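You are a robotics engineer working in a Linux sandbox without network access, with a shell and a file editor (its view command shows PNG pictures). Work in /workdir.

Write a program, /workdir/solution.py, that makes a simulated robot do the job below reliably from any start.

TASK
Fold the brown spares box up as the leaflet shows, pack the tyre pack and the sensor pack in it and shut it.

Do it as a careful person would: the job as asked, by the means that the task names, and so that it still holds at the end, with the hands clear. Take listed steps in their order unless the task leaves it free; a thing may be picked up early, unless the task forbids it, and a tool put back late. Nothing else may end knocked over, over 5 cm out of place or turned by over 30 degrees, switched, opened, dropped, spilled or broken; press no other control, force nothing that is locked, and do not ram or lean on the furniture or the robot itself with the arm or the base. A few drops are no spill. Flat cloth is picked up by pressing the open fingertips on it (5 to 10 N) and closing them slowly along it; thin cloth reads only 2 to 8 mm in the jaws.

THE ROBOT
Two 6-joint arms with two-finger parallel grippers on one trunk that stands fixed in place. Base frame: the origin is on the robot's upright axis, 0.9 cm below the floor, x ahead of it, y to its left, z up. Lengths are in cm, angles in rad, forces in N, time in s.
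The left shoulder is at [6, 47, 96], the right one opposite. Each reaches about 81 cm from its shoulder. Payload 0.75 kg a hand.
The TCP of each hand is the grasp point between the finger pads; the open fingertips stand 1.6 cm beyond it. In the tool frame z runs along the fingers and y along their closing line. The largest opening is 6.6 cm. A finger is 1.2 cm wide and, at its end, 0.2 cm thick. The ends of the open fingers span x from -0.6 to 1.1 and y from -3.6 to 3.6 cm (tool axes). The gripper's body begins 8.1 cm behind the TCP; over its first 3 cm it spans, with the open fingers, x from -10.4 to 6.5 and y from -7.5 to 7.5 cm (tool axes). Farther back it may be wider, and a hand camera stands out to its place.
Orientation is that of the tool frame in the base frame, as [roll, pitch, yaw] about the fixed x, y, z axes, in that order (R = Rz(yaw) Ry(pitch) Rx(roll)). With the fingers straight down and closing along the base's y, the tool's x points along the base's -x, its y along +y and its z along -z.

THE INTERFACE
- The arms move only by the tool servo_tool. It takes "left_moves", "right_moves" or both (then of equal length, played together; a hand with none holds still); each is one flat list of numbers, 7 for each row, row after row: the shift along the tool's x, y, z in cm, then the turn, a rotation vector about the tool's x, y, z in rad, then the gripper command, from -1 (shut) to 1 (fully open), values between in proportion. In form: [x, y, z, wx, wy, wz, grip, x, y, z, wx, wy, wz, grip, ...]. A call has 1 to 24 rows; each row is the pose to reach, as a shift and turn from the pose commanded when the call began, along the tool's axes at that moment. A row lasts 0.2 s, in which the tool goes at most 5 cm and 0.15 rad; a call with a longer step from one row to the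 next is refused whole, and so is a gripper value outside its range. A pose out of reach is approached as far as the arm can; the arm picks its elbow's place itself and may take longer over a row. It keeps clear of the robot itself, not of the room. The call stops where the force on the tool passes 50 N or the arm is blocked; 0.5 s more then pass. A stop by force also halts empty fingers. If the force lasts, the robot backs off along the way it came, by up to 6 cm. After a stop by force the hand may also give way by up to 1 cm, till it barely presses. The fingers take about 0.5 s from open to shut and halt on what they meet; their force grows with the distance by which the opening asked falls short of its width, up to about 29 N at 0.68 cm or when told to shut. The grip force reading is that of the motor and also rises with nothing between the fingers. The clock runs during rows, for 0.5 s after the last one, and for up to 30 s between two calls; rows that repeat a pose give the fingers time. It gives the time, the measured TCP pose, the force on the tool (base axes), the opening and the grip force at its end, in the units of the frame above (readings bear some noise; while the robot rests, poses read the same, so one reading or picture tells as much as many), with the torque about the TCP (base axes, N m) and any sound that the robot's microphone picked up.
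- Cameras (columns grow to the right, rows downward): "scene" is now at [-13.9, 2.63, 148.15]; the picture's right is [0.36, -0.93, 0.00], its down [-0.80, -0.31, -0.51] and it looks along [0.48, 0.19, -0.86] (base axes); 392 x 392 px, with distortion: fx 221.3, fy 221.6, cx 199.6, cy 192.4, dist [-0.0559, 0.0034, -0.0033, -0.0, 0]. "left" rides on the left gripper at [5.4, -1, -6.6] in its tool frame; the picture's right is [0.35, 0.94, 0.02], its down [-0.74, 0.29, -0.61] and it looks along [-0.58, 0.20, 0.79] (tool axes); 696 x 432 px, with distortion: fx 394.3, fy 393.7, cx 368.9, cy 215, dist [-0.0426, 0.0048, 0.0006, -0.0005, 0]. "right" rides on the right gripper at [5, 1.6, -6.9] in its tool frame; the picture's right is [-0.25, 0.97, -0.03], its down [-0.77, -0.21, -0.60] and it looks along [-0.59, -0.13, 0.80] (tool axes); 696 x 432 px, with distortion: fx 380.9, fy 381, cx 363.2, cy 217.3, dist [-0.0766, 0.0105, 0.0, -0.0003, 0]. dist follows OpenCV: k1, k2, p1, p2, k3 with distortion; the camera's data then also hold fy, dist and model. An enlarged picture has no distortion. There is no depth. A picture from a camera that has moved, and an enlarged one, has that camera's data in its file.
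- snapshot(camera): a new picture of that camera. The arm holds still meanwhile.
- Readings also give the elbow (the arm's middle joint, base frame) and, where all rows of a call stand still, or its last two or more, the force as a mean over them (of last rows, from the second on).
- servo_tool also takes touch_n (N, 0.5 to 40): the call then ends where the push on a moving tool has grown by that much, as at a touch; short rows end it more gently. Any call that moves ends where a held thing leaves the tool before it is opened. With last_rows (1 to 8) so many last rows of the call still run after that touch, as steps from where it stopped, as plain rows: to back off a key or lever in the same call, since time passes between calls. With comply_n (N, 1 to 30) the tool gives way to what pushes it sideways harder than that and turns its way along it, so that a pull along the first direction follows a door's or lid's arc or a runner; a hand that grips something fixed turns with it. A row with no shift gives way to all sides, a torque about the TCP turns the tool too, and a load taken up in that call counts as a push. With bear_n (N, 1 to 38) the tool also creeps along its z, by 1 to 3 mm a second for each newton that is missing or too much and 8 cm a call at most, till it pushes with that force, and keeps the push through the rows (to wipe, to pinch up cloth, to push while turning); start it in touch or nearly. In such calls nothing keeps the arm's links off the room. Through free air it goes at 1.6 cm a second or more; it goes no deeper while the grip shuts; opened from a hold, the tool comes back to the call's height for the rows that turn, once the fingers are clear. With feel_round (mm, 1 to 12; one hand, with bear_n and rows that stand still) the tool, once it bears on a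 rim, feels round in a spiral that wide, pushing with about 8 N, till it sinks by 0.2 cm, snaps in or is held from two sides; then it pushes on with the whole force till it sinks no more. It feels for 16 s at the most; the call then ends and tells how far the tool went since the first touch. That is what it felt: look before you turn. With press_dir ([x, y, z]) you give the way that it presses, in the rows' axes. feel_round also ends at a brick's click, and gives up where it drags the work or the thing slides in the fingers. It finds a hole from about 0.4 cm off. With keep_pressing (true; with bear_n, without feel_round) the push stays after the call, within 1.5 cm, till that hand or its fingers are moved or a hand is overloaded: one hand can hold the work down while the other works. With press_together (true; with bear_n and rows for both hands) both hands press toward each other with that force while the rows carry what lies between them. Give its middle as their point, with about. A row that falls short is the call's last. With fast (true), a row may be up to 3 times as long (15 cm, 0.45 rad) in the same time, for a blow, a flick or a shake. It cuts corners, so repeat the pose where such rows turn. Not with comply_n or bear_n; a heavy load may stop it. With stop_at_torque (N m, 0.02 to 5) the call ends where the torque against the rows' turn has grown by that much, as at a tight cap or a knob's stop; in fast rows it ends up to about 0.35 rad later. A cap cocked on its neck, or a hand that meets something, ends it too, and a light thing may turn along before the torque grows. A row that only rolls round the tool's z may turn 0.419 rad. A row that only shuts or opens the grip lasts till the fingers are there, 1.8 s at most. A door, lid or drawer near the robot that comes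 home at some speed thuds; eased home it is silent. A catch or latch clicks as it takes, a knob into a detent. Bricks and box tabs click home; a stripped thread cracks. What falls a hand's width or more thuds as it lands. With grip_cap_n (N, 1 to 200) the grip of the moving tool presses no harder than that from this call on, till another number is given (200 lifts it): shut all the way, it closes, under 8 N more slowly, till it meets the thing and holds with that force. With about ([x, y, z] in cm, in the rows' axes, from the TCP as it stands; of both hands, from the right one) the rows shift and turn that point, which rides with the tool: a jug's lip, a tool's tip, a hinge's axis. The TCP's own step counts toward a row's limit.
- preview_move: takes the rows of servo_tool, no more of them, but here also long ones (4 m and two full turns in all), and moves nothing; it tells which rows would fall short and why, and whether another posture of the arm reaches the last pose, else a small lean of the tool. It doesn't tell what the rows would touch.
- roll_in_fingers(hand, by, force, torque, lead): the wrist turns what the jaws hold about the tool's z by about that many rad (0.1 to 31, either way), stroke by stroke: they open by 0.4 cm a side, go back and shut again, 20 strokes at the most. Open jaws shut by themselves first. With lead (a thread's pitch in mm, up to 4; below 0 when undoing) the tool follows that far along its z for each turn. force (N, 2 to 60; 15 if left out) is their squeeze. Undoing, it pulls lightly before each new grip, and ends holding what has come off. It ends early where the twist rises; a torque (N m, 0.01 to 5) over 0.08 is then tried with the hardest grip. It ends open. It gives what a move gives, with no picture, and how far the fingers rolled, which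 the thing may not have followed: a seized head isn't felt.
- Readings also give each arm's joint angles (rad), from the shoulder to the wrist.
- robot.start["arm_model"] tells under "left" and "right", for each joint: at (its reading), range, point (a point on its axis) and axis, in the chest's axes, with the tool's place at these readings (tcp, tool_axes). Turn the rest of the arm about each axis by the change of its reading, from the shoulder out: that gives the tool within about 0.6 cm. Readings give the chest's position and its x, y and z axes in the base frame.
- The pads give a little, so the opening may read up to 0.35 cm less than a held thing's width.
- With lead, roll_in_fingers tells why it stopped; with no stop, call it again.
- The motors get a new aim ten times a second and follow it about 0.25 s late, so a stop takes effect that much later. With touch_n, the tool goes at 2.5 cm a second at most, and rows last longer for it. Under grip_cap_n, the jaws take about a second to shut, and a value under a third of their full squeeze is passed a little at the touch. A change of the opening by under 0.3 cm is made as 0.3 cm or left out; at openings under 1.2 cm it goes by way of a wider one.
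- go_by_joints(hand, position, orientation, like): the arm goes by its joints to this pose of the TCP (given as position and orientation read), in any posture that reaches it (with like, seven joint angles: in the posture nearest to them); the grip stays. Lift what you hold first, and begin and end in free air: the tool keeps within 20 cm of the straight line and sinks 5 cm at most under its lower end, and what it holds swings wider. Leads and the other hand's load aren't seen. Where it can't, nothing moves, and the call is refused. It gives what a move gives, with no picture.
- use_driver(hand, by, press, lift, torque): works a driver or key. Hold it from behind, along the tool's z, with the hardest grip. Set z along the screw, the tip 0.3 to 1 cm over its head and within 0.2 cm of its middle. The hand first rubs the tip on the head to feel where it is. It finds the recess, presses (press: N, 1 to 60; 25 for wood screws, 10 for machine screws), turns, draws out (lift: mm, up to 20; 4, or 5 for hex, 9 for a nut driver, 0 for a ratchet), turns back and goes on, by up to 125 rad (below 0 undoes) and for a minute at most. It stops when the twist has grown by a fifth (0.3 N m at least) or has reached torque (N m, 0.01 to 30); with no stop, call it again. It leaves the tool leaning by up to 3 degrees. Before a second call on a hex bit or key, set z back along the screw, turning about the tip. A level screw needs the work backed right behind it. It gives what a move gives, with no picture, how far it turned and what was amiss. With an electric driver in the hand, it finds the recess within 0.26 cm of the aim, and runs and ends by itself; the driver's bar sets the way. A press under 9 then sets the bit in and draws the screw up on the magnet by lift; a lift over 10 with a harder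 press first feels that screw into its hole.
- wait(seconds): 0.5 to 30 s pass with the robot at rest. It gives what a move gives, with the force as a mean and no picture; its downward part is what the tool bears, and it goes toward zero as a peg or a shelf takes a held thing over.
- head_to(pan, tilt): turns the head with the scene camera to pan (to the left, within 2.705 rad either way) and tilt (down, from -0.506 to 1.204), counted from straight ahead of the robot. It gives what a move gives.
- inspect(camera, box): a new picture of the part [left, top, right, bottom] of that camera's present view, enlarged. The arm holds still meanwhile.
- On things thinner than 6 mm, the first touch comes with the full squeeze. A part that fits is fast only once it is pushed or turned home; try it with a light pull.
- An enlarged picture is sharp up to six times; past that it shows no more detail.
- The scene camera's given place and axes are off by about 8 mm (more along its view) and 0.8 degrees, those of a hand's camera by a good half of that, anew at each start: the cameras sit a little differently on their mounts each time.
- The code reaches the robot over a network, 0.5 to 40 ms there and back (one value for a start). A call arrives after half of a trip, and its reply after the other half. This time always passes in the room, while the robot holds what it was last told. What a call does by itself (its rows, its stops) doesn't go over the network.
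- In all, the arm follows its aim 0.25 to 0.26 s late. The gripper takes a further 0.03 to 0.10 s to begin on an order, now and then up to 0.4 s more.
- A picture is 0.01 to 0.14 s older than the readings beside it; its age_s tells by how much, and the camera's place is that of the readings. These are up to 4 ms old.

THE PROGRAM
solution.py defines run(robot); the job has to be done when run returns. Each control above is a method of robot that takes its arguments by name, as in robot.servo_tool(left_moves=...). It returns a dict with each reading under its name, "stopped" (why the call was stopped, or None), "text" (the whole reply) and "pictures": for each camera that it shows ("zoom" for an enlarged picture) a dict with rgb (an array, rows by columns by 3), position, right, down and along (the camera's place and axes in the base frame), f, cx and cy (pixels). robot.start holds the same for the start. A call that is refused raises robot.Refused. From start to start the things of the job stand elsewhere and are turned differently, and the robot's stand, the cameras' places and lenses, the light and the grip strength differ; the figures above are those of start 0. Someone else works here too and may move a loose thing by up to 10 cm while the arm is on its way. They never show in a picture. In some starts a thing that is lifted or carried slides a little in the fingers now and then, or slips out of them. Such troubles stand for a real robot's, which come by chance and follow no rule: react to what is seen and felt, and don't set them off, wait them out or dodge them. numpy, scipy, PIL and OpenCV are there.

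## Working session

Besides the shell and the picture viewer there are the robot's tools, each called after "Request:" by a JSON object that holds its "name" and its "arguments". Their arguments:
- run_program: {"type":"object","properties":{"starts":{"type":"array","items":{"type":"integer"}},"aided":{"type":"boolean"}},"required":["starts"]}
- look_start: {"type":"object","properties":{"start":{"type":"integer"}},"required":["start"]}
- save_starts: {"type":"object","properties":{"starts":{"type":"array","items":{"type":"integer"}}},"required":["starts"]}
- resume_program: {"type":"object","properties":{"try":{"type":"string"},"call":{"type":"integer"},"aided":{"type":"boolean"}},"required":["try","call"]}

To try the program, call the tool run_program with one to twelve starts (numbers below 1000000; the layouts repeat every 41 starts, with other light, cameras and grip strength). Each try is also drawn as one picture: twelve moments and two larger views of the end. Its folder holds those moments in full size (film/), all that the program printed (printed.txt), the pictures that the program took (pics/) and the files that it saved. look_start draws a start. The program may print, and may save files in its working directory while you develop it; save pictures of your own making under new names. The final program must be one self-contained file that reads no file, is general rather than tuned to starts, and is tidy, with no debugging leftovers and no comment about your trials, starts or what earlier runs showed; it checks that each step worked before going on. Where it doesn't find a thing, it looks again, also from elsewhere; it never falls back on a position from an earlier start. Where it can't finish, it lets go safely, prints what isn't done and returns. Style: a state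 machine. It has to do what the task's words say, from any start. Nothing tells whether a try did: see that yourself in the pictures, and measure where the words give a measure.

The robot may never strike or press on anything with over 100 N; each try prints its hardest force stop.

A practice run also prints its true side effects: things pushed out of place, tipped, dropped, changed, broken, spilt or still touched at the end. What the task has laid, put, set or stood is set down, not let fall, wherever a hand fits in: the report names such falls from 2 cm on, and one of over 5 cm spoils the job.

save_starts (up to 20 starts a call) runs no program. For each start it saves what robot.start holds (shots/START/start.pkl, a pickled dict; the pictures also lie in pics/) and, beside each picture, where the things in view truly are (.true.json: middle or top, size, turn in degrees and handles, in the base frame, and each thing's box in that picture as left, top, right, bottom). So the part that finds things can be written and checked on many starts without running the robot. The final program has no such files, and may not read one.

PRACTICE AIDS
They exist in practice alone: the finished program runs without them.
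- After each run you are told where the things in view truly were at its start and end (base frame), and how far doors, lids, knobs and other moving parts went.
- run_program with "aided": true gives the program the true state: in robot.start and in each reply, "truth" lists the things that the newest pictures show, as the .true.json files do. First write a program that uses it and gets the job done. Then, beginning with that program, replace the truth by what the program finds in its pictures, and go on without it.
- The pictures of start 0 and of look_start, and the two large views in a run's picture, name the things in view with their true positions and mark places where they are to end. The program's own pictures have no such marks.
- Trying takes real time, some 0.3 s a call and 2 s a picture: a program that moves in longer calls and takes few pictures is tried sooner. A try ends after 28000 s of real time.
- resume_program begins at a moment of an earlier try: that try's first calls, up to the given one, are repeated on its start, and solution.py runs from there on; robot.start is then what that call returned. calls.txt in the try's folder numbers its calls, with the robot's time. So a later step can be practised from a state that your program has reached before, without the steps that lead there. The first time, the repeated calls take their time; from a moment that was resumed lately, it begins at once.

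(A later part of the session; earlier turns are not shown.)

```bash
cd /workdir && cat src/d_see* src/e_room* src/f_rig*
```

```text
# ---------------------------------------------------------------- seeing

PLATFORM_EDGE, PLATFORM_TOP = 17.7, 83.0
CAMERA_DOUBT = vec(0.8, 0.8, 1.3, 0.8, 0.8, 0.8)


class Picture:
    """A picture with its lens and its camera's frame (x right, y down, z ahead)."""

    def __init__(self, data):
        axes = np.stack([data['right'], data['down'], data['along']], 1)
        self.camera = Frame(vec(*data['position']), rotation(rotvec(axes)))
        self.focal = vec(data['f'], data.get('fy', data['f']))
        self.centre = vec(data['cx'], data['cy'])
        self.distortion = vec(*data.get('dist', np.zeros(5)))
        self.rgb = cv2.GaussianBlur(np.asarray(data['rgb'], np.float32), (0, 0), 0.7)
        red, green, blue = np.moveaxis(np.log(self.rgb + 6), -1, 0)
        self.redness, self.blueness, self.light = red - green, blue - green, (red + green) / 2
        self.warmth = self.redness - 0.35 * self.blueness
        self.covered = np.zeros(red.shape, np.float32)

    def project(self, points, camera=None):
        local = (camera or self.camera).local(points)
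        flat = local[..., :2] / np.maximum(local[..., 2:], 0.5)
        k1, k2, p1, p2, _ = self.distortion
        x, y = np.moveaxis(np.clip(flat, -1.4, 1.4), -1, 0)
        r2 = np.minimum(x * x + y * y, 2)
        skew = np.stack([2 * p1 * x * y + p2 * (r2 + 2 * x * x),
                         p1 * (r2 + 2 * y * y) + 2 * p2 * x * y], -1)
        return (flat * (1 + k1 * r2 + k2 * r2 * r2)[..., None] + skew) * self.focal + self.centre

    def edge_axes(self, points, out):
        """For points on edges: their pixels, and unit steps along the edges and out across them."""
        pixels, directions = self.project(points), np.cross(out, points - self.camera.p)
        along = self.project(points + 0.05 * directions / norm(directions)[:, None]) - pixels
        along /= norm(along)[:, None] + 1e-9
        normals = along[:, ::-1] * (1, -1)
        outward = (normals * (self.project(points + 0.05 * out) - pixels)).sum(1)
        return pixels, along, normals * np.sign(outward)[:, None]

    def on_level(self, pixels, height):
        """The points at this height that the pixels show."""
        flat = (np.asarray(pixels, float) - self.centre) / self.focal
        flat = cv2.undistortPoints(flat.reshape(-1, 1, 2), np.eye(3), self.distortion)[:, 0]
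        rays = np.c_[flat, np.ones(len(flat))] @ self.camera.R.T
        return self.camera.p + rays * (height - self.camera.p[2]) / rays[:, 2:]

    @staticmethod
    def read(image, pixels, outside=0):
        grid = np.asarray(pixels, np.float32).reshape(len(pixels), -1, 2)
        values = cv2.remap(image, grid, None, cv2.INTER_LINEAR, borderValue=outside)
        return values.reshape(pixels.shape[:-1])

    def shows(self, points):
        """Whether points are in the picture, and hidden by neither the platform nor the fingers."""
        eye = self.camera.p
        part = (PLATFORM_TOP - points[..., 2]) / max(eye[2] - points[..., 2].max(), 1)
        behind = points[..., 0] + np.minimum(part * (eye[0] - points[..., 0]), 0) < PLATFORM_EDGE + 1
        return ~behind & (self.read(self.covered, self.project(points), outside=1) < 0.01)

    def cover(self, corners, margin):
        hull = cv2.convexHull(np.clip(self.project(corners), -5000, 5000).astype(np.int32))
        cv2.fillPoly(self.covered, [hull], 1)
        cv2.polylines(self.covered, [hull], True, 1, 2 * margin)


def level_grid(x_range, y_range, height, cell):
    x, y = np.meshgrid(np.arange(*x_range, cell), np.arange(*y_range, cell), indexing='ij')
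    return np.stack([x, y, np.full(x.shape, height)], -1)


def disc(radius):
    return cv2.getStructuringElement(cv2.MORPH_ELLIPSE, (2 * radius + 1,) * 2)


def search_place(picture, image, outline_at, place, reach, swing, cell=0.4):
    """The place, within a reach and a swing, where the image drops most across an outline."""
    x, y, z = place.p
    eye, radius = picture.camera.p, 46
    span = reach + radius
    grid = level_grid((x - span, x + span), (y - span, y + span), z, cell)
    seen = cv2.erode(picture.shows(grid).astype(np.uint8), disc(3))
    plan = cv2.GaussianBlur(picture.read(image, picture.project(grid)), (0, 0), 1.2)
    slope = np.stack(np.gradient(plan), -1) * seen[..., None]
    slope = cv2.GaussianBlur(slope / (norm(slope)[..., None] + 0.03), (0, 0), 1).astype(np.float32)
    size, matches = int(2 * radius / cell), []
    for yaw in place.yaw + np.arange(-swing, swing + 1, 2):
        points, out = outline_at(Frame.level(x, y, z, yaw))
        rays = np.stack([points, points + 0.2 * out]) - eye
        on, off = (eye + rays * (z - eye[2]) / rays[..., 2:])[..., :2]
        cells = np.clip(np.round((on - (x, y) + radius) / cell).astype(int), 0, size - 1)
        stencil = np.zeros((size, size, 2), np.float32)
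        np.add.at(stencil, tuple(cells.T), (on - off) / norm(on - off)[:, None] / len(on))
        _, score, _, (j, i) = cv2.minMaxLoc(cv2.matchTemplate(slope, stencil, cv2.TM_CCORR))
        matches.append((score, x + i * cell - reach, y + j * cell - reach, z, yaw))
    return Frame.level(*max(matches)[1:])


def search_box(picture, box, reach, swing, names=PANELS):
    return box.at(search_place(picture, picture.warmth,
                               lambda place: box.at(place).silhouette(picture.camera.p, names),
                               box.place, reach, swing))


class Edges:
    """Where a picture shows the card to end, within some pixels of where its edges should be.

    The step in warmth marks an edge, and the step in `image` tells its exact place.
    """

    def __init__(self, picture, image, points, out, within):
        seen = picture.shows(points)
        points, out = points[seen], out[seen]
        if len(points) < 30:
            raise Trouble('too little of the box is in view')
        pixels, along, normals = picture.edge_axes(points, out)
        steps = np.arange(-within - 2, within + 2.1, 0.5)
        lines = pixels[:, None] + normals[:, None] * steps[:, None]

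        def drop_in(values, span):
            return np.mean([picture.read(values, lines + (aside * along - span * normals)[:, None])
                            - picture.read(values, lines + (aside * along + span * normals)[:, None])
                            for aside in (-1.5, 0, 1.5)], 0)

        drop, rows = drop_in(image, 1.25), np.arange(len(points))
        marked = np.maximum(drop_in(picture.warmth, 2.5), drop_in(picture.warmth, 6)) > 0.07
        peak = 1 + (drop * marked * (1 - 0.4 * abs(steps) / within))[:, 1:-1].argmax(1)
        before, top, after = (drop[rows, peak + k] for k in (-1, 0, 1))
        offsets = steps[peak] + np.clip((before - after) / (before - 2 * top + after - 1e-9), -1, 1) / 4
        found = marked[rows, peak] & (top > 0.05)
        self.picture, self.expected = picture, len(points)
        self.points, self.normals = points[found], normals[found]
        self.pixels = (pixels + normals * offsets[:, None])[found]

    def misses(self, camera):
        return ((self.picture.project(self.points, camera) - self.pixels) * self.normals).sum(1)

    def agreement(self, camera):
        """The share of the expected edges that were found where they belong."""
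        return (abs(self.misses(camera)) < 1.5).sum() / self.expected


def fit_box(picture, box, names=PANELS):
    """The box placed exactly on its outline in the picture, and how well they agree."""
    for within in (8, 4, 3):
        edges = Edges(picture, picture.warmth, *box.silhouette(picture.camera.p, names), within)
        place = box.place

        def moved(change):
            return place.nudged(vec(change[0], change[1], 0, 0, 0, change[2]))

        def camera(change):
            return place @ moved(change).inverse() @ picture.camera

        fit = least_squares(lambda change: np.r_[edges.misses(camera(change)), change],
                            np.zeros(3), loss='cauchy', f_scale=within / 4)
        box = box.at(moved(fit.x))
    return box, edges.agreement(camera(fit.x))


def fit_camera(picture, place, ranges):
    """Moves the picture's camera to where a flat blank at this place looks as it does.

    Gives the edges' agreement and the information that they hold on the camera's pose.
    """
    given, points = picture.camera, place(TOP_EDGES[0])
    out = np.cross(TOP_EDGES[1] @ place.R.T, given.p - points)
    out, red = out / norm(out)[:, None], picture.rgb[..., 0] / 255
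    for within in ranges:
        edges, camera = Edges(picture, red, points, out, within), picture.camera

        def misses(change):
            moved = camera.nudged(change)
            return np.r_[edges.misses(moved), 0.1 * within * given.change_to(moved) / CAMERA_DOUBT]

        fit = least_squares(misses, np.zeros(6), loss='cauchy', f_scale=within / 5)
        picture.camera = camera.nudged(fit.x)
    return edges.agreement(picture.camera), fit.jac.T @ fit.jac


def locate_camera(picture, blank):
    """Finds the true pose of a picture's camera from the flat blank that it shows."""
    apparent = search_box(picture, blank, reach=8, swing=8)
    picture.camera = blank.place @ apparent.place.inverse() @ picture.camera
    fit_camera(picture, blank.place, (28, 18, 10))
    return fit_camera(picture, blank.place, (6, 3, 2))


# ---------------------------------------------------------------- the table and what stands on it

LEAFLET_HALF_WIDTH, LEAFLET_DEPTH, LEAFLET_HEIGHT, LEAFLET_LEAN = 21.0, 19.3, 26.5, 27.0
PACK_HEIGHT = 1.8
PACK_SIZES = {'sensor pack': (7.0, 4.5), 'tyre pack': (9.8, 5.0)}


def hull_of(points, tolerance=0.3):
    """The outline round points as seen from above, counterclockwise."""
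    hull = cv2.convexHull(np.asarray(points, np.float32)[:, :2].copy())
    return cv2.approxPolyDP(hull, tolerance, True)[:, 0].astype(float)


def depth_inside(outline, points):
    edges = np.roll(outline, -1, 0) - outline
    inward = edges[:, ::-1] * (-1, 1) / norm(edges)[:, None]
    return (points[..., :2] @ inward.T - (outline * inward).sum(1)).min(-1)


@dataclass
class Room:
    """The table's height and outline, and the leaflet's frame at the middle of its foot."""
    height: float
    table: np.ndarray
    leaflet: Frame

    def off_leaflet(self, points):
        back, aside, _ = np.moveaxis(self.leaflet.local(points), -1, 0)
        up = points[..., 2] - self.height
        return np.maximum.reduce([up * sind(LEAFLET_LEAN) - back * cosd(LEAFLET_LEAN),
                                  abs(aside) - LEAFLET_HALF_WIDTH, up - LEAFLET_HEIGHT,
                                  back - LEAFLET_DEPTH])

    def hand_margin(self, hand, tips, R):
        """How many cm a run of fingertip poses has to spare, in the arm's reach and in the room."""
        hull = tips[..., None, :] + HAND_HULL @ np.swapaxes(R, -1, -2)
        platform = np.maximum(hull[..., 0] - PLATFORM_EDGE, hull[..., 2] - PLATFORM_TOP - 2) - 0.3
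        clear = np.minimum(np.minimum(platform, self.off_leaflet(hull) - 1).min(-1),
                           self.off_leaflet(tips) - 2)
        return np.minimum(posture_margins(hand, tips, R).max(0), clear.min(-1))


def find_leaflet(picture, height):
    def outline_at(place):
        slope = vec(sind(LEAFLET_LEAN), 0, cosd(LEAFLET_LEAN))
        edge = [(aside * EY, -slope) for aside in np.arange(-20, 20.1, 0.5)]
        edge += [(s * LEAFLET_HALF_WIDTH * EY + up * slope, s * EY)
                 for s in (-1, 1) for up in np.arange(1, 18, 0.5)]
        points, out = zip(*edge)
        return place(points), np.array(out) @ place.R.T

    blue = picture.rgb[..., 2].copy()
    table = picture.read(blue, picture.project(level_grid((28, 60), (-30, 55), height, 2)))
    paleness = 0.3 * np.log(np.maximum(blue, np.percentile(table, 30)))
    place = Frame.level(62, 15, height, 0)
    for reach, swing in ((28, 40), (12, 6), (3, 4)):
        place = search_place(picture, paleness, outline_at, place, reach, swing)
    return place


def find_table(picture, height):
    """The outline of the green top, counterclockwise, as far as it is in view."""
    grid = level_grid((12, 90), (-80, 95), height, 0.5)
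    redness = cv2.medianBlur(picture.read(picture.redness, picture.project(grid)), 5)
    seen = picture.shows(grid)
    middle = seen & (abs(grid[..., 0] - 45) < 18) & (abs(grid[..., 1] - 15) < 48)
    green = seen & (redness < np.percentile(redness[middle], 20) + 0.11)
    green = cv2.morphologyEx(green.astype(np.uint8), cv2.MORPH_OPEN, disc(2))
    _, blobs = cv2.connectedComponents(green)
    return hull_of(grid[(green > 0) & np.isin(blobs, blobs[middle])], 1.0)


def find_room(picture, blank):
    height = blank.place.p[2]
    table = find_table(picture, height)
    picture.cover(blank.rims()[0], 2)
    return Room(height, table, find_leaflet(picture, height))


@dataclass(frozen=True)
class Pack:
    """A pack's frame under its middle, with x along its length, and its length and width."""
    place: Frame
    size: np.ndarray

    def corners(self):
        signs = np.array(list(itertools.product((-0.5, 0.5), (-0.5, 0.5), (0, 1))))
        return self.place(signs * (*self.size, PACK_HEIGHT))


def card_colour(picture, blank):
    """The redness and blueness of the card, as this picture's camera sees it."""
    points = blank.place(level_grid((-7, 8), (-18, 30), CARD, 1))
    pixels = picture.project(points)
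    return [np.median(picture.read(image, pixels)[picture.shows(points)])
            for image in (picture.redness, picture.blueness)]


def pack_patches(picture, name, card):
    """The pixels of the few largest patches that have a pack's colour: orange or violet."""
    redness, blueness = picture.redness - card[0], picture.blueness - card[1]
    if name == 'tyre pack':
        mask = (redness > 0.17) & (redness - blueness > 0.7)
    else:
        mask = (blueness > 0.55) & (blueness - redness > 0.55) & (redness > -0.2)
    mask = cv2.morphologyEx(mask.astype(np.uint8), cv2.MORPH_OPEN, np.ones((2, 2)), anchor=(0, 0))
    mask = np.roll(mask, (1, 1), (0, 1))
    patches = cv2.connectedComponents(cv2.dilate(mask, disc(6)))[1] * mask
    return [np.argwhere(patches == patch)[:, ::-1].astype(np.float32)
            for patch in 1 + np.argsort(-np.bincount(patches.ravel())[1:])[:3]]


def fit_pack(picture, patch, name, height):
    """The pack whose outline fits round a patch of pixels, or None."""
    ways = np.stack([cosd(np.arange(0, 360, 7.5)), sind(np.arange(0, 360, 7.5))])
    reach, usual = (patch @ ways).max(0) + 1, vec(*PACK_SIZES[name])
    middle = picture.on_level(patch, height + PACK_HEIGHT).mean(0)
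    scale = norm(middle - picture.camera.p) / picture.focal[0]

    def pack_of(values):
        return Pack(Frame.level(values[0], values[1], height, values[2]), values[3:])

    def misses(values):
        shown = (picture.project(pack_of(values).corners()) @ ways).max(0)
        return np.r_[scale * (shown - reach), 0.3 * (values[3:] - usual)]

    fit = min((least_squares(misses, vec(*middle[:2], yaw, *usual), x_scale=(1, 1, 15, 1, 1))
               for yaw in range(0, 180, 45)), key=lambda fit: fit.cost)
    return pack_of(fit.x) if fit.cost < 3 and abs(fit.x[3:] - usual).max() < 1.8 else None


# ---------------------------------------------------------------- moving and looking

FULL_OPENING = 6.6
FULL_GRIP = 200
ROWS_PER_CALL = 24


@dataclass(frozen=True)
class Fly:
    """A hand goes through free air to a key pose."""
    hand: str
    key: Key

    @property
    def paths(self):
        return {self.hand: [self.key]}


@dataclass(frozen=True)
class Move:
    """Hands follow key poses together, in rows of at most `stride` cm and `swing` degrees."""
    paths: dict
    stride: float = 1.5
    swing: float = 5.2
    still_rows: int = 1
    dwell: float = 0.0
    grip: float = FULL_GRIP
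    carrying: bool = False


@dataclass(frozen=True)
class Check:
    """The job makes sure of something, by its method of this name, before the script goes on."""
    name: str
    paths: dict = field(default_factory=dict)


def move(hand, *keys, **manner):
    return Move({hand: keys}, **manner)


def keys_of(script, hand):
    return [key for step in script for key in step.paths.get(hand, ())]


def placed(script, frame):
    """A script whose key poses are given in a frame, taken to that frame's parent."""
    return [Fly(step.hand, step.key.placed(frame)) if isinstance(step, Fly) else
            replace(step, paths={hand: [key.placed(frame) for key in path]
                                 for hand, path in step.paths.items()}) for step in script]


def parked(hand):
    return Key(vec(31, 50 * SIDE[hand], 98), attitude(0, 0))


class Rig:
    """The robot, with its arms and its cameras corrected as far as they are calibrated."""

    def __init__(self, robot):
        self.robot = robot
        self.arms = {hand: Arm(hand) for hand in SIDE}
        self.room = self.overview = self.readings = None
        self.scene_error = BASE
        self.card_colours = {}
        self.clicks = 0
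        self.note(robot.start)

    def note(self, reply):
        if 'left_position' in reply:
            self.readings = reply
            for hand, arm in self.arms.items():
                arm.read_joints = np.delete(reply[f'{hand}_joint angles'], 2)
        self.clicks += sum(line.count('click') for line in re.findall('heard:.*', reply['text']))

    def call(self, control, **arguments):
        try:
            reply = getattr(self.robot, control)(**arguments)
        except self.robot.Refused as refusal:
            raise Trouble(f'{control} was refused: {refusal}') from None
        self.note(reply)
        return reply

    def tips(self, hand):
        """Where the fingertips are now."""
        tool = self.arms[hand].tool()
        return Key(tool(FINGERTIP), tool.R, max(self.readings[f'{hand}_width'], 0))

    def flight_margin(self, hand, stations):
        """By how much a way in joint angles keeps clear, or at least as clear as its ends."""
        way = np.concatenate([np.linspace(a, b, 9) for a, b in zip(stations, stations[1:])])
        hull = np.array([links(hand, joints)[0](FINGERTIP + np.r_[HAND_HULL, [[0, 0, 0]]])
                         for joints in way + self.arms[hand].zero_errors])
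        margins = (self.room.off_leaflet(hull).min(1) - 4,
                   hull[..., 2].min(1) - self.room.height - 10)
        return min(margin.min() - min(0, margin[0], margin[-1]) + 0.5 for margin in margins)

    def route(self, hand, goal):
        start = self.arms[hand].read_joints
        if self.room is None or self.flight_margin(hand, [start, goal]) > 0:
            return []
        bends = itertools.product((0, 0.15, -0.15), (0, -0.15, -0.3, -0.5), (0, 0.25, 0.5))
        for bend in sorted(bends, key=norm):
            station = np.clip((start + goal) / 2 + (*bend, 0, 0, 0), JOINT_LOW, JOINT_HIGH)
            if self.flight_margin(hand, [start, station, goal]) > 0:
                return [station]
        raise Trouble(f'the {hand} hand has no clear way')

    def fly(self, hand, key, keys_to_come=()):
        arm = self.arms[hand]
        arm.choose_wrist([key, *keys_to_come])
        goal = arm.joints_for(key)
        for joints in [*self.route(hand, goal), goal]:
            arm.aimed_joints, arm.key = arm.read_joints, None
            tool = arm.command_for(key) if joints is goal else links(hand, joints)[0]
            reply = self.call('go_by_joints', hand=hand, position=tool.p.tolist(),
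                              orientation=Rotation.from_matrix(tool.R).as_euler('xyz').tolist(),
                              like=np.insert(joints, 2, 0).tolist())
            if reply['stopped']:
                raise Trouble(reply['stopped'])
        arm.commanded, arm.key = tool, key.opened(self.tips(hand).opening)

    def take_over(self, hand):
        """Goes on from where the hand is, after a stop has dropped its last command."""
        arm = self.arms[hand]
        arm.commanded = links(hand, arm.read_joints)[0]
        if arm.key is None:
            arm.key, arm.aimed_joints = self.tips(hand), arm.read_joints

    def rows_for(self, step):
        """For each row, each moving hand's tool pose to ask for and its opening."""
        rows = []
        for index in range(max(map(len, step.paths.values()))):
            legs = {hand: (self.arms[hand].key, path[min(index, len(path) - 1)])
                    for hand, path in step.paths.items()}
            count = max(1, *(int(np.ceil(max(
                norm(b.p - a.p) / step.stride, np.degrees(norm(rotvec(a.R.T @ b.R))) / step.swing,
                norm(b.push - a.push) / 6) - 1e-6)) for a, b in legs.values()))
            for part in np.arange(1, count + 1) / count:
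                rows.append({})
                for hand, (a, b) in legs.items():
                    key, arm = a.toward(b, part), self.arms[hand]
                    push_change = (b.push - a.push) / count * (norm(b.p - a.p) < 0.01)
                    rows[-1][hand], arm.key = (arm.command_for(key, push_change), key.opening), b
        return rows + rows[-1:] * step.still_rows

    def eased(self, rows):
        """The rows, with more put in wherever one lies too far from the one before."""
        last, result = {hand: self.arms[hand].commanded for hand in rows[0]}, []
        for row in rows:
            changes = {hand: last[hand].change_to(tool) for hand, (tool, _) in row.items()}
            count = 1 + int(max(max(norm(c[:3]) / 4.5, norm(c[3:]) / 8.4) for c in changes.values()))
            result += [{hand: (last[hand].nudged(changes[hand] * part / count), row[hand][1])
                        for hand in row} for part in range(1, count + 1)]
            last = {hand: tool for hand, (tool, _) in row.items()}
        return result

    def follow(self, step):
        rows = self.eased(self.rows_for(step))
        while rows:
            batch, moves = rows[:ROWS_PER_CALL], {}
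            for hand in step.paths:
                arm, numbers = self.arms[hand], []
                for tool, opening in (row[hand] for row in batch):
                    change = arm.commanded.change_to(tool)
                    numbers += [*change[:3], *np.radians(change[3:]),
                                np.clip(2 * opening / FULL_OPENING - 1, -1, 1)]
                moves[f'{hand}_moves'], arm.commanded = list(map(float, numbers)), batch[-1][hand][0]
            stopped = self.call('servo_tool', grip_cap_n=step.grip, **moves)['stopped']
            if stopped and (step.carrying or 'held thing' not in stopped):
                raise Trouble(stopped)
            if stopped:
                for hand in step.paths:
                    self.take_over(hand)
                at_row = re.search(r'row (\d+)', stopped)
                rows = self.eased(rows[(int(at_row[1]) if at_row else len(batch)) - 1:])
            else:
                rows = rows[ROWS_PER_CALL:]
        if step.dwell:
            self.call('wait', seconds=float(np.clip(step.dwell, 0.5, 30)))

    def play(self, script, checker=None):
        for step in script:
            if isinstance(step, Check):
                getattr(checker, step.name)()
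            elif isinstance(step, Fly):
                self.fly(step.hand, step.key, keys_of(script, step.hand))
            else:
                self.follow(step)

    def is_parked(self, hand):
        return norm(self.tips(hand).p - parked(hand).p) < 4

    def back_off(self, hand):
        """Eases the hand's push and its grip, and draws it out the way that its fingers point."""
        self.arms[hand].key = None
        self.take_over(hand)
        now = self.arms[hand].key
        gripping = now.opening > 0.15 and self.readings[f'{hand}_grasp_force'] > 2
        loose = now.opened(min(now.opening + 1.5 * gripping, FULL_OPENING))
        for back, up in ((14, 0), (8, 4), (0, 10), (3, 3)):
            out = replace(loose, p=loose.p - back * loose.R[:, 2] + up * EZ)
            if self.room.hand_margin(hand, *stacked([out])) > 0:
                return self.follow(move(hand, loose, loose, loose, out))

    def cover_arms(self, picture):
        for hand, arm in self.arms.items():
            tool, points, _ = links(hand, arm.read_joints + arm.zero_errors)
            scale = picture.focal[0] / norm(tool.p - picture.camera.p)
            picture.cover(tool(FINGERTIP + np.r_[HAND_HULL, [[0, 3.6, 0], [0, -3.6, 0]]]), int(1.5 * scale))
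            picture.cover(points[2:4], int(6 * scale))

    def park(self):
        for hand in SIDE:
            if not self.is_parked(hand):
                self.fly(hand, parked(hand))

    def look_around(self):
        self.overview = Picture(self.call('snapshot', camera='scene')['pictures']['scene'])
        self.overview.camera @= self.scene_error
        return self.overview

    def look_at(self, points, border):
        """An enlarged scene picture of the points, with a border in cm."""
        pixels = self.overview.project(np.concatenate(
            [points + border * way for way in (EX, -EX, EY, -EY)]))
        size = self.overview.rgb.shape[0]
        half = min(np.ptp(pixels, axis=0).max(), size) / 2
        middle = np.clip((pixels.min(0) + pixels.max(0)) / 2, half, size - half)
        part = [int(edge) for edge in (*(middle - half), *(middle + half))]
        picture = Picture(self.call('inspect', camera='scene', box=part)['pictures']['zoom'])
        picture.camera @= self.scene_error
        return picture

    def look_from(self, hand):
        """A picture from a hand's camera with the fingers covered, and the camera's given mount."""
        picture = Picture(self.call('snapshot', camera=hand)['pictures'][hand])
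        arm, half = self.arms[hand], self.tips(hand).opening / 2
        mount = links(hand, arm.read_joints)[0].inverse() @ picture.camera
        picture.camera = (arm.tool() @ mount).nudged(arm.camera_error)
        tip, middle, root = (list(itertools.product(width, (half, outside), [depth]))
                             for width, outside, depth in (((-0.6, 1.1), half + 0.3, 1.6),
                                                           ((-1.6, 2.0), half + 2.4, -3.4),
                                                           ((-2.0, 2.4), 0.6 * half + 4, -5)))
        for side, corners in itertools.product((1, -1), (tip + middle, middle + root)):
            picture.cover(arm.tool()(corners * vec(1, side, 1)), 18)
        return picture, mount
```

```bash
cd /workdir && cat src/h_scripts*
```

```text
# ---------------------------------------------------------------- the hand work, in the box frame

HOVER = 10.0
UNMOVED = Check('check_box_unmoved')


def finger(point, R, opening, toward, push=(0, 0, 0)):
    """The key pose that has the finger on the `toward` side of the jaws at this point."""
    return Key(vec(*point) - np.sign(R[:, 1] @ toward) * R[:, 1] * opening / 2, R, opening, vec(*push))


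def frontward(angle):
    return vec(0, -cosd(angle), sind(angle))


def backward(angle):
    return vec(0, cosd(angle), sind(angle))


def come_down(hand, key):
    """To a key pose from above, the last bit slowly; its push begins once the hand is there."""
    return [Fly(hand, key.raised_to(HOVER)),
            move(hand, key.raised_to(key.p[2] + 1.3), stride=2, still_rows=0),
            move(hand, key.opened(key.opening), key, stride=0.6)]


def go_up(hand, key):
    return [move(hand, key.opened(key.opening), key.raised_to(HOVER), stride=2)]


def hold_key(hand, across, along, tilt, force, heading=80, opening=0.0):
    """Fingertips that press the card onto the table."""
    R = attitude(-heading * SIDE[hand], tilt)
    return Key(vec(across, along, CARD + tip_drop(R)), R, opening, -force * EZ)


def braced(hand, keys, hold, **manner):
    """A move whose level push the other hand meets, so that the card under it doesn't slide."""
    keys = list(keys)
    return Move({hand: keys, OTHER[hand]: [hold.pushing(*-0.6 * key.push[:2], hold.push[2])
                                           for key in keys]}, **manner)


def sprung_back(angle):
    """About where a fresh crease comes to rest after it was folded this far."""
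    return 0.58 * (angle - 15)


def crease_script(hand, hold, hinge, R, width, now, top, dwell, lifted=55, force=11):
    """Folds a panel from the angle `now` over to `top`, while the other hand holds the box.

    The hinge's frame lies on the table under the crease, with x out along the flat panel. The pad
    of the outer finger lifts a flat panel by friction on its cut edge, then takes it lower down.
    """
    R = hinge.R.T @ R

    def at(out, up, inward=0.0, lift=0.0):
        return finger((out, 0, up + tip_drop(R)), R, FULL_OPENING, EX, (-inward, 0, lift)).placed(hinge)

    def on_edge(angle):
        return at(width * cosd(angle), 0.1 + width * sind(angle),
                  force * cosd(angle), 2.5 - 0.6 * force * sind(angle))

    def on_face(angle, push):
        out, up = vec(cosd(angle), sind(angle)) * (width if angle < 90 else width - 1.35)
        up = max(0.25 + up - 0.15 * cosd(angle) - 1.35 * (angle < 90), 0.3)
        return at(out + 0.15 * sind(angle), up, push * sind(max(angle, 90)), push * cosd(max(angle, 60)))

    script = come_down(OTHER[hand], hold)
    if width * sind(now) < 1.5:
        now = sprung_back(lifted)
        script += [
            Fly(hand, at(width + 0.5, HOVER)), UNMOVED,
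            move(hand, at(width + 0.5, 1), stride=2, still_rows=0),
            move(hand, at(width + 0.45, 0.05), at(width + 0.45, 0.05, 0, -4), stride=0.3),
            braced(hand, (at(width, 0.05, part * force, lift)
                          for part, lift in ((0.3, -4), (0.65, -5), (1, -3), (1, -3))), hold),
            braced(hand, map(on_edge, np.linspace(0, lifted, 12)[1:]), hold),
            braced(hand, [at(width, width * sind(lifted) + 1), at(width + 0.5, width * sind(lifted)),
                          at(width + 0.5, 0.5)], hold, stride=1)]
    else:
        out = width * cosd(now) + 2
        script += [Fly(hand, at(out, HOVER + 3)), UNMOVED,
                   move(hand, at(out, HOVER), at(out, max(width * sind(now) - 1.3, 0.5)))]
    rest = sprung_back(top)
    out = width * cosd(rest) + 2.5
    return script + [
        braced(hand, (on_face(angle, 3.5 + 3 * (angle > 130)) for angle in np.linspace(now - 3, top, 20)),
               hold, dwell=dwell),
        move(hand, *(on_face(angle, 2) for angle in np.linspace(top, rest, 5)),
             at(out, width * sind(rest) - 1.4), at(out, HOVER)),
        *go_up(OTHER[hand], hold)]


def side_scripts(side, now=0, top=152, dwell=12):
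    s = ACROSS[side]
    for twist, tilt, hand in itertools.product((0, 12, 24), (33, 42), ('right', 'left')):
        h = SIDE[hand]
        yield crease_script(hand, hold_key(OTHER[hand], -4 * s, -1.5 * h, 32, 21, 90),
                            Frame.level(s * HALF_BASE, 2.5 * h, 0, 90 - 90 * s),
                            attitude(-h * (90 - s * twist), tilt, -s * h * (5 + twist / 4)),
                            SIDE_HEIGHT, now, top, dwell)


def wing_scripts(side, now=0, top=158, dwell=8):
    s = ACROSS[side]
    for twist, (tilt, hold_tilt) in itertools.product((0, 12, 24), ((30, 31), (22, 42))):
        yield crease_script('left', hold_key('right', 0, 16, hold_tilt, 22, opening=5),
                            Frame.level(s * HALF_LID, 24, 0, 90 - 90 * s),
                            attitude(-90 + s * twist, tilt, -s * (5 + twist / 4)),
                            WING_WIDTH, now, top, dwell)


def flap_scripts(now=0, top=112, dwell=0.5):
    for hold_tilt in (32, 42):
        yield crease_script('left', hold_key('right', 0, 16, hold_tilt, 20),
                            Frame.level(0, FLAP_HINGE, 0, 90), attitude(0, 0, -8),
                            FLAP_WIDTH, now, top, dwell)


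def ear_scripts(side, end, side_angle=87, now=0, top=150, dwell=8):
    """A finger swings an ear in, round the standing side's end.

    It leans so that its tip always leads: a push higher up would tip the side and jam the ear.
    """
    s, e = ACROSS[side], ALONG[end]
    hand = 'left' if end == 'back' else 'right'
    inward = vec(-s * sind(side_angle), 0, cosd(side_angle))
    hinge = vec(s * (HALF_BASE + cosd(side_angle)), e * EAR_HINGE, 0.2 + sind(side_angle))
    start = min(now, 75) - 12
    for twist, (tilt, hold_tilt) in itertools.product((0, 12, 24), ((35, 34), (41, 41))):
        def at(angle, gap, opening, force=0.0):
            behind = sind(angle) * e * EY - cosd(angle) * inward
            lead = np.interp(angle, (50, 100, 125, 150), (8 + twist / 4, 0, -12, -27))
            return finger(hinge + 5 * (cosd(angle) * e * EY + sind(angle) * inward) + gap * behind,
                          attitude(-e * (90 - s * twist), tilt, -s * e * lead), opening, s * EX,
                          -force * behind)

        hold, first = hold_key(OTHER[hand], 0, -2.8 * e, hold_tilt, 15), at(start, 0.8, 5)
        yield [*come_down(OTHER[hand], hold), Fly(hand, first.raised_to(HOVER)), UNMOVED,
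               move(hand, first.raised_to(8), first.raised_to(7), first, still_rows=0),
               move(hand, *(at(angle, 0.4, np.interp(angle, (60, 90, 105, 125), (5, 2.5, 2.5, 0)), 1.2)
                            for angle in np.linspace(start, top, 16)), dwell=dwell),
               move(hand, *(at(angle, 0.8, 0) for angle in np.linspace(top - 10, 60, 6)),
                    at(60, 1, 0).raised_to(HOVER)),
               *go_up(OTHER[hand], hold)]


def on_front(wall, top_crease, inner_crease, reach, gap=0.0):
    """A point on the inner wall, `gap` off its outer face, for these angles of the front's creases."""
    inner = wall + top_crease + inner_crease
    return (vec(0, -HALF_BASE, CARD / 2) + WALL_HEIGHT * frontward(wall)
            + WALL_TOP * frontward(wall + top_crease) + reach * frontward(inner)
            + gap * frontward(inner - 90))


def on_front_wall(wall, reach, gap=0.0):
    return vec(0, -HALF_BASE, CARD / 2) + reach * frontward(wall) + gap * frontward(wall - 90)


def front_finger(point, push=(0, 0, 0), lean=8, opening=FULL_OPENING):
    """Jaws that close along v, with the finger nearer the front at this point."""
    return finger(point, attitude(0, 0, lean), opening, -EY, push)


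def spanning(front, back, push=(0, 0, 0)):
    """Jaws that close along v, with a fingertip at each of two points."""
    span = vec(*back) - front
    return front_finger(front, push, bearing(span[1:]), norm(span))


def held_for_front(entry, moves):
    for tilt in (40, 44):
        hold = hold_key('left', 0, 2.3, tilt, 22)
        yield [*come_down('left', hold), Fly('right', entry), UNMOVED, *moves, *go_up('left', hold)]


def front_wall_scripts(now=0):
    """Lifts the front wall, with the wall top and the inner wall still in line with it."""
    for tilt in (36, 44):
        yield crease_script('right', hold_key('left', 0, 0, tilt, 22), Frame.level(0, -HALF_BASE, 0, -90),
                            attitude(0, 0, 8), WALL_HEIGHT + WALL_TOP + INNER_WALL,
                            now, top=72, dwell=4, lifted=36, force=9)


def wall_top_scripts(now=35, top=118):
    """Clamps the inner wall and the wall top in the jaws, so that only the crease below them folds."""
    def clamping(wall, fold, opening=0.0, back=0.0):
        return Key(on_front_wall(wall, WALL_HEIGHT + back) + 0.2 * frontward(wall + fold),
                   attitude(0, 0, 90 - max(wall + fold, 42)), opening)

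    hold = hold_key('left', 0, 17, 25, 18)
    yield [*come_down('left', hold), Fly('right', clamping(now, 0, back=9).raised_to(13)), UNMOVED,
           move('right', clamping(now, 0, 4, 9), clamping(now, 0, 4, 2), clamping(42, 0, 3)),
           move('right', clamping(42, 0, 1.3), clamping(42, 0), still_rows=3),
           move('right', *(clamping(42 - 34 * part, top * part) for part in np.linspace(0.1, 1, 10)),
                dwell=4),
           move('right', clamping(20, 90), clamping(35, 62), *[clamping(35, 62, 3)] * 3,
                clamping(35, 62, 3).raised_to(12)),
           *go_up('left', hold)]


def roll_scripts():
    """Stands the front wall up with one finger and rolls the inner wall over with the other."""
    def wedge(point, lean, push=(0, 0, 0)):
        return front_finger(point, push, lean, 0)

    def raising(angle, lean, opening, reach):
        return front_finger(on_front_wall(angle, reach, 0.25), 4 * frontward(angle + 90), lean, opening)

    def rolling(angle, along, push, reach=2.8):
        top_crease = min(0.9 * angle, 88)
        return spanning((0, along, 2.7), on_front(87, top_crease, angle - top_crease, reach, 0.2),
                        (0, *push))

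    pinch = wedge((0, -8.3, 1.2), -3)
    keys = [rolling(75, -9.1, (3, -0.5)), rolling(103, -9.1, (2, -2)), rolling(50, -9.05, (4, 0)),
            rolling(75, -9.1, (3, -0.5)), rolling(90, -9.1, (3, -1.5)),
            rolling(105, -9.1, (2, -2), 3), rolling(120, -9.2, (1.5, -2.5), 3.2),
            spanning((0, -9.2, 2.5), (0, -5.2, 2.7), (0, 1, -3)),
            spanning((0, -9.3, 1.6), (0, -5.9, 1.3), (0, 1, -4)),
            spanning((0, -9.2, 1.4), (0, -6.8, 1.2), (0, 0, -2)),
            spanning((0, -9.1, 1.3), (0, -7.6, 1.2)), pinch]
    return held_for_front(wedge((0, -20, HOVER), 42), [
        move('right', wedge((0, -19, 8), 42), wedge((0, -17, 2), 42)),
        move('right', wedge((0, -16, 0.9), 42), wedge((0, -13.8, 0.8), 42, (0, 1, 1))),
        move('right', *(wedge(on_front_wall(angle, 5.05 - 0.03 * angle), 39.5 + 0.22 * angle,
                              3 * frontward(angle + 90)) for angle in range(16, 67, 10))),
        move('right', *(raising(66, 54, opening, 3) for opening in range(1, 6))),
        move('right', raising(76, 54, 5, 2.8), raising(85, 52, 5, 2.6)),
        *(move('right', key) for key in keys),
        *locking()])


def astride_front(height, opening, tilt=0):
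    return Key(vec(0, -8.3, height), attitude(0, tilt), opening)


def locking(grip=10, force=26):
    """Pinches the rolled wall together, then slides down it to seat the tabs in their slots."""
    high, down = astride_front(2.6, 0), (0, 0, -force)
    return [move('right', astride_front(1.2, 0), still_rows=4),
            move('right', astride_front(1.2, 1.8), astride_front(2.6, 1.8)),
            move('right', high, still_rows=6, grip=grip),
            move('right', high.pushing(*down), astride_front(1.5, 0).pushing(*down), stride=0.3, grip=grip),
            move('right', high, astride_front(2.6, 3), still_rows=3, grip=grip),
            move('right', astride_front(HOVER, 3), stride=2)]


def lock_scripts():
    yield [Fly('right', astride_front(HOVER, 5)), UNMOVED,
           move('right', astride_front(HOVER, 5), astride_front(1.2, 5)),
           move('right', *(astride_front(1.2, opening) for opening in (4, 3, 2, 1))), *locking()]


def take_front(height, tilt=0):
    return [Fly('right', astride_front(HOVER, 3.5, tilt)), UNMOVED,
            move('right', astride_front(HOVER, 3.5, tilt), astride_front(height, 3.5, tilt)),
            move('right', astride_front(height, 0, tilt), still_rows=3), Check('check_wall_held')]


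def leave_front(key):
    return [move('right', key, *[key.opened(3)] * 3, key.opened(3).raised_to(HOVER), stride=2)]


def held_by_front(moves):
    hold = astride_front(2, 0)
    yield [*take_front(2), move('right', hold.pushing(0, 3, -10)), *moves, *leave_front(hold)]


def on_lid(wall, lid, reach, inside=0.0, across=0.0):
    """A point `reach` along the lid and `inside` off its middle, for the back wall's and lid's angles."""
    return (vec(across, HALF_BASE, CARD / 2) + WALL_HEIGHT * backward(wall)
            + reach * backward(wall + lid) + inside * backward(wall + lid + 90))


def from_behind(point, tilt, opening=0.0):
    return Key(vec(*point), attitude(-90, tilt), opening)


def lid_lift_scripts(top=48):
    """Lifts the lid by a wing, so that a gap stays under it."""
    for across in (-8.1, 8.1):
        def at(angle, opening, back=0.0, force=0.0):
            R = attitude(-90, 44 - angle)
            return Key(on_lid(angle, 0, 10, 1.8, across) - back * R[:, 2], R, opening,
                       force * (backward(angle) + backward(angle + 90)))

        yield from held_by_front([
            Fly('left', at(0, 4, 10)), move('left', at(0, 4, 10), at(0, 4)),
            move('left', at(0, 0), still_rows=3),
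            move('left', *(at(angle, 0, 0, 1) for angle in np.linspace(6, top, 8)), stride=2, dwell=3),
            move('left', *(at(angle, 0) for angle in np.linspace(top - 6, 20, 4)), stride=2),
            move('left', *[at(20, 2.5)] * 3, at(20, 2.5, 9))])


def back_wall_scripts(dwell=10):
    """Reaches under the lid and stands it and the back wall upright, to crease the back wall."""
    def under(wall, reach, tilt, lid=0):
        return from_behind(on_lid(wall, lid, reach, -0.4), tilt)

    way_up = ((9, 12, 54), (16, 10, 64), (24, 8, 75), (34, 7, 85), (46, 6, 88), (56, 6, 88),
              (66, 6, 85), (76, 6, 80), (86, 6, 80), (96, 6, 80), (90, 6, 80, 20))
    return held_by_front([
        Fly('left', from_behind((0, 38, 17), 40)),
        move('left', from_behind((0, 36, 8), 42), from_behind((0, 33, 1.2), 46),
             from_behind((0, 27, 1.2), 46), stride=2.5),
        move('left', *(under(*station) for station in way_up), stride=2, swing=7, dwell=dwell),
        move('left', under(90, 6, 84), under(76, 6, 84), under(62, 6, 88), under(48, 6, 88),
             from_behind((0, 23, 8.5), 85), from_behind((0, 31, 12), 70),
             from_behind((0, 33, 20), 45), stride=2, swing=7)])


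def shut_scripts():
    """One hand brings the lid over; the other, astride the flap's crease, tucks the flap in."""
    def pushing_lid(wall, lid, tilt):
        return from_behind(on_lid(wall, lid, 7.1 + lid / 80, -0.35), tilt)

    def on_top(lid):
        return on_lid(90, lid, 12.8, -0.15)

    def tucking(lid, flap, push=(0, 0, 0), above=0.0):
        on_flap = (on_lid(90, lid, LID_LENGTH) + 2.7 * backward(90 + lid + flap)
                   + 0.15 * backward(lid + flap))
        return spanning(on_flap + above * EZ, on_top(lid) + above * EZ, push)

    def from_front(along, height, tilt, opening, heading=90):
        return Key(vec(0, along, height), attitude(heading, tilt), opening)

    back_stop = from_behind((0, 9, 4.3), 65, 6)
    home = spanning((0, -10.2, 5.7), on_top(89.5), (0, 0, -3))
    yield [
        Fly('right', from_front(-14, HOVER, 45, 0)), Fly('left', from_behind((0, 34, 20), 45)), UNMOVED,
        move('right', from_front(-11, 4.3, 65, 6), from_front(-9, 4.3, 65, 6), stride=2.5, swing=7),
        move('left', from_behind((0, 32, 12), 70), from_behind((0, 23, 8.5), 85),
             *(pushing_lid(*station) for station in
               ((40, 0, 88), (55, 5, 88), (65, 8, 86), (75, 11, 84), (85, 14, 80))), stride=2, swing=7),
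        move('left', *(pushing_lid(90, lid, np.interp(lid, (0, 50, 90), (80, 70, 46)))
                       for lid in (20, 30, 40, 50, 56, 62))),
        move('right', from_front(-13, 5, 60, 5.6), from_front(-14, 16, 25, 5.6, 60),
             tucking(60, 55, above=3.5), stride=2.5, swing=7),
        move('right', tucking(60, 55), tucking(65, 55), tucking(69, 55, (0, 0, -1))),
        move('left', from_behind((0, 4, 11), 65), from_behind((0, 12, 10), 65, 5),
             from_behind((0, 11, 4.3), 65, 6), back_stop),
        Move({'right': [tucking(69, 70, (0, 1, -1)), tucking(69, 85, (0, 1, -1)),
                        tucking(69, 104, (0, 2.5, -1))], 'left': [back_stop.pushing(0, -2, 0)]}),
        *(move('right', tucking(lid, 103, (0, 2.5, -1))) for lid in (73, 76, 78.5)),
        move('right', spanning((0, -9.3, 6.6), on_top(79.5), (0, 0, -2)),
             spanning((0, -10, 6.3), on_top(85), (0, 0, -3)), home, dwell=5),
        move('left', from_behind((0, 13, 5), 65, 6), from_behind((0, 16, HOVER), 55, 6)),
        *go_up('right', home)]


# ---------------------------------------------------------------- moving things, in the base frame

PACK_GRIP = 6
PACK_SEATS = {'sensor pack': 3.4, 'tyre pack': -2.9}


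def way_between(start, end, count):
    change = start.change_to(end)
    return [start.nudged(part * change) for part in np.linspace(0, 1, count)]


def slide_script(presses, way, check):
    """Fingertips press on a thing and slide it along a way; the presses are in the thing's frame."""
    def dragging(key):
        keys = [key.placed(place) for place in way]
        travel = keys[-1].p - keys[0].p
        return [k.pushing(*(k.push + 0.4 * norm(k.push) * travel / max(norm(travel), 2))) for k in keys]

    down = [step for hand, key in presses.items() for step in come_down(hand, key)]
    up = [step for hand, key in presses.items() for step in go_up(hand, key)]
    return [*placed(down, way[0]), *check,
            Move({hand: dragging(key) for hand, key in presses.items()}, stride=1, swing=2),
            *placed(up, way[-1])]


def blank_slide_scripts(box, goal):
    way = way_between(box.place, goal, 6)
    flat_front = box.angles['wall top'] + box.angles['inner wall'] + box.angles['front wall'] < 10
    for along, tilt, lid_along, heading in itertools.product(
            (0, -11, -17) if flat_front else (0,), (28, 42), (20, 12), (70, 100, 40)):
        yield slide_script({'left': hold_key('left', 0, lid_along, 25, 7, heading),
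                            'right': hold_key('right', 0, along, tilt, 7)}, way, [UNMOVED])


def one_hand_slide_scripts(box, goal):
    """Brings the blank toward the goal without turning it, which would take both hands."""
    for part, heading, tilt in itertools.product((0.7, 0.4), (70, 100, 40), (15, 35)):
        part_way = Frame(box.place.p + part * (goal.p - box.place.p), box.place.R)
        press = hold_key('left', 0, 6, tilt, 9, heading, FULL_OPENING)
        yield slide_script({'left': press}, way_between(box.place, part_way, 4), [UNMOVED])


def tray_slide_scripts(box, goal):
    for tilt in (0, 15, -15):
        hold = astride_front(3, 0, tilt)
        yield [*placed(take_front(3, tilt), box.place),
               move('right', *map(hold.placed, way_between(box.place, goal, 6)), stride=1, swing=2),
               *placed(leave_front(hold), goal)]


def pack_slide_scripts(pack, spot):
    for hand, tilt, aside in itertools.product(('right', 'left'), (12, 28, 38, 45, 52), (0, 20, -20)):
        R = attitude(bearing(pack.place.p - shoulder(hand)) + aside, tilt)
        press = Key(vec(0, 0, PACK_HEIGHT + tip_drop(R)), R, 2.5, -5 * EZ)
        script = slide_script({hand: press}, way_between(Frame(pack.place.p, BASE.R),
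                                                         Frame(spot, BASE.R), 4), [])
        over = press.raised_to(5).placed(Frame(pack.place.p, BASE.R))
        yield [script[0], move(hand, over, stride=2), Check('check_pack_unmoved'), *script[1:]]


def packing_scripts(pack, seat):
    """Takes a pack across its width, carries it low and sets it down on its seat in the box."""
    for tilt, taken, laid in ((22, 0, 90), (22, 180, 90), (10, 0, 90), (10, 180, 90),
                              (0, 0, -90), (0, 180, -90)):
        def on_table(height, opening=0.0):
            return Key(vec(0, 0, height), attitude(taken, tilt), opening).placed(pack.place)

        def in_box(height, opening=0.0):
            return Key(vec(0, 0, height), attitude(laid, tilt), opening).placed(seat)

        loose = pack.size[1] + 1
        yield [Fly('right', on_table(HOVER)), move('right', on_table(4.5, FULL_OPENING), stride=2),
               Check('check_pack_unmoved'), move('right', on_table(0.55, FULL_OPENING), stride=1),
               move('right', on_table(0.55), still_rows=7, grip=PACK_GRIP), Check('check_pack_held'),
               move('right', on_table(2), stride=1, grip=PACK_GRIP, carrying=True),
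               move('right', on_table(7.4), in_box(7.4), stride=3, swing=8, grip=PACK_GRIP, carrying=True),
               move('right', in_box(0.85), grip=PACK_GRIP, carrying=True),
               move('right', *[in_box(0.85, loose)] * 3, in_box(HOVER, loose), stride=2)]
```

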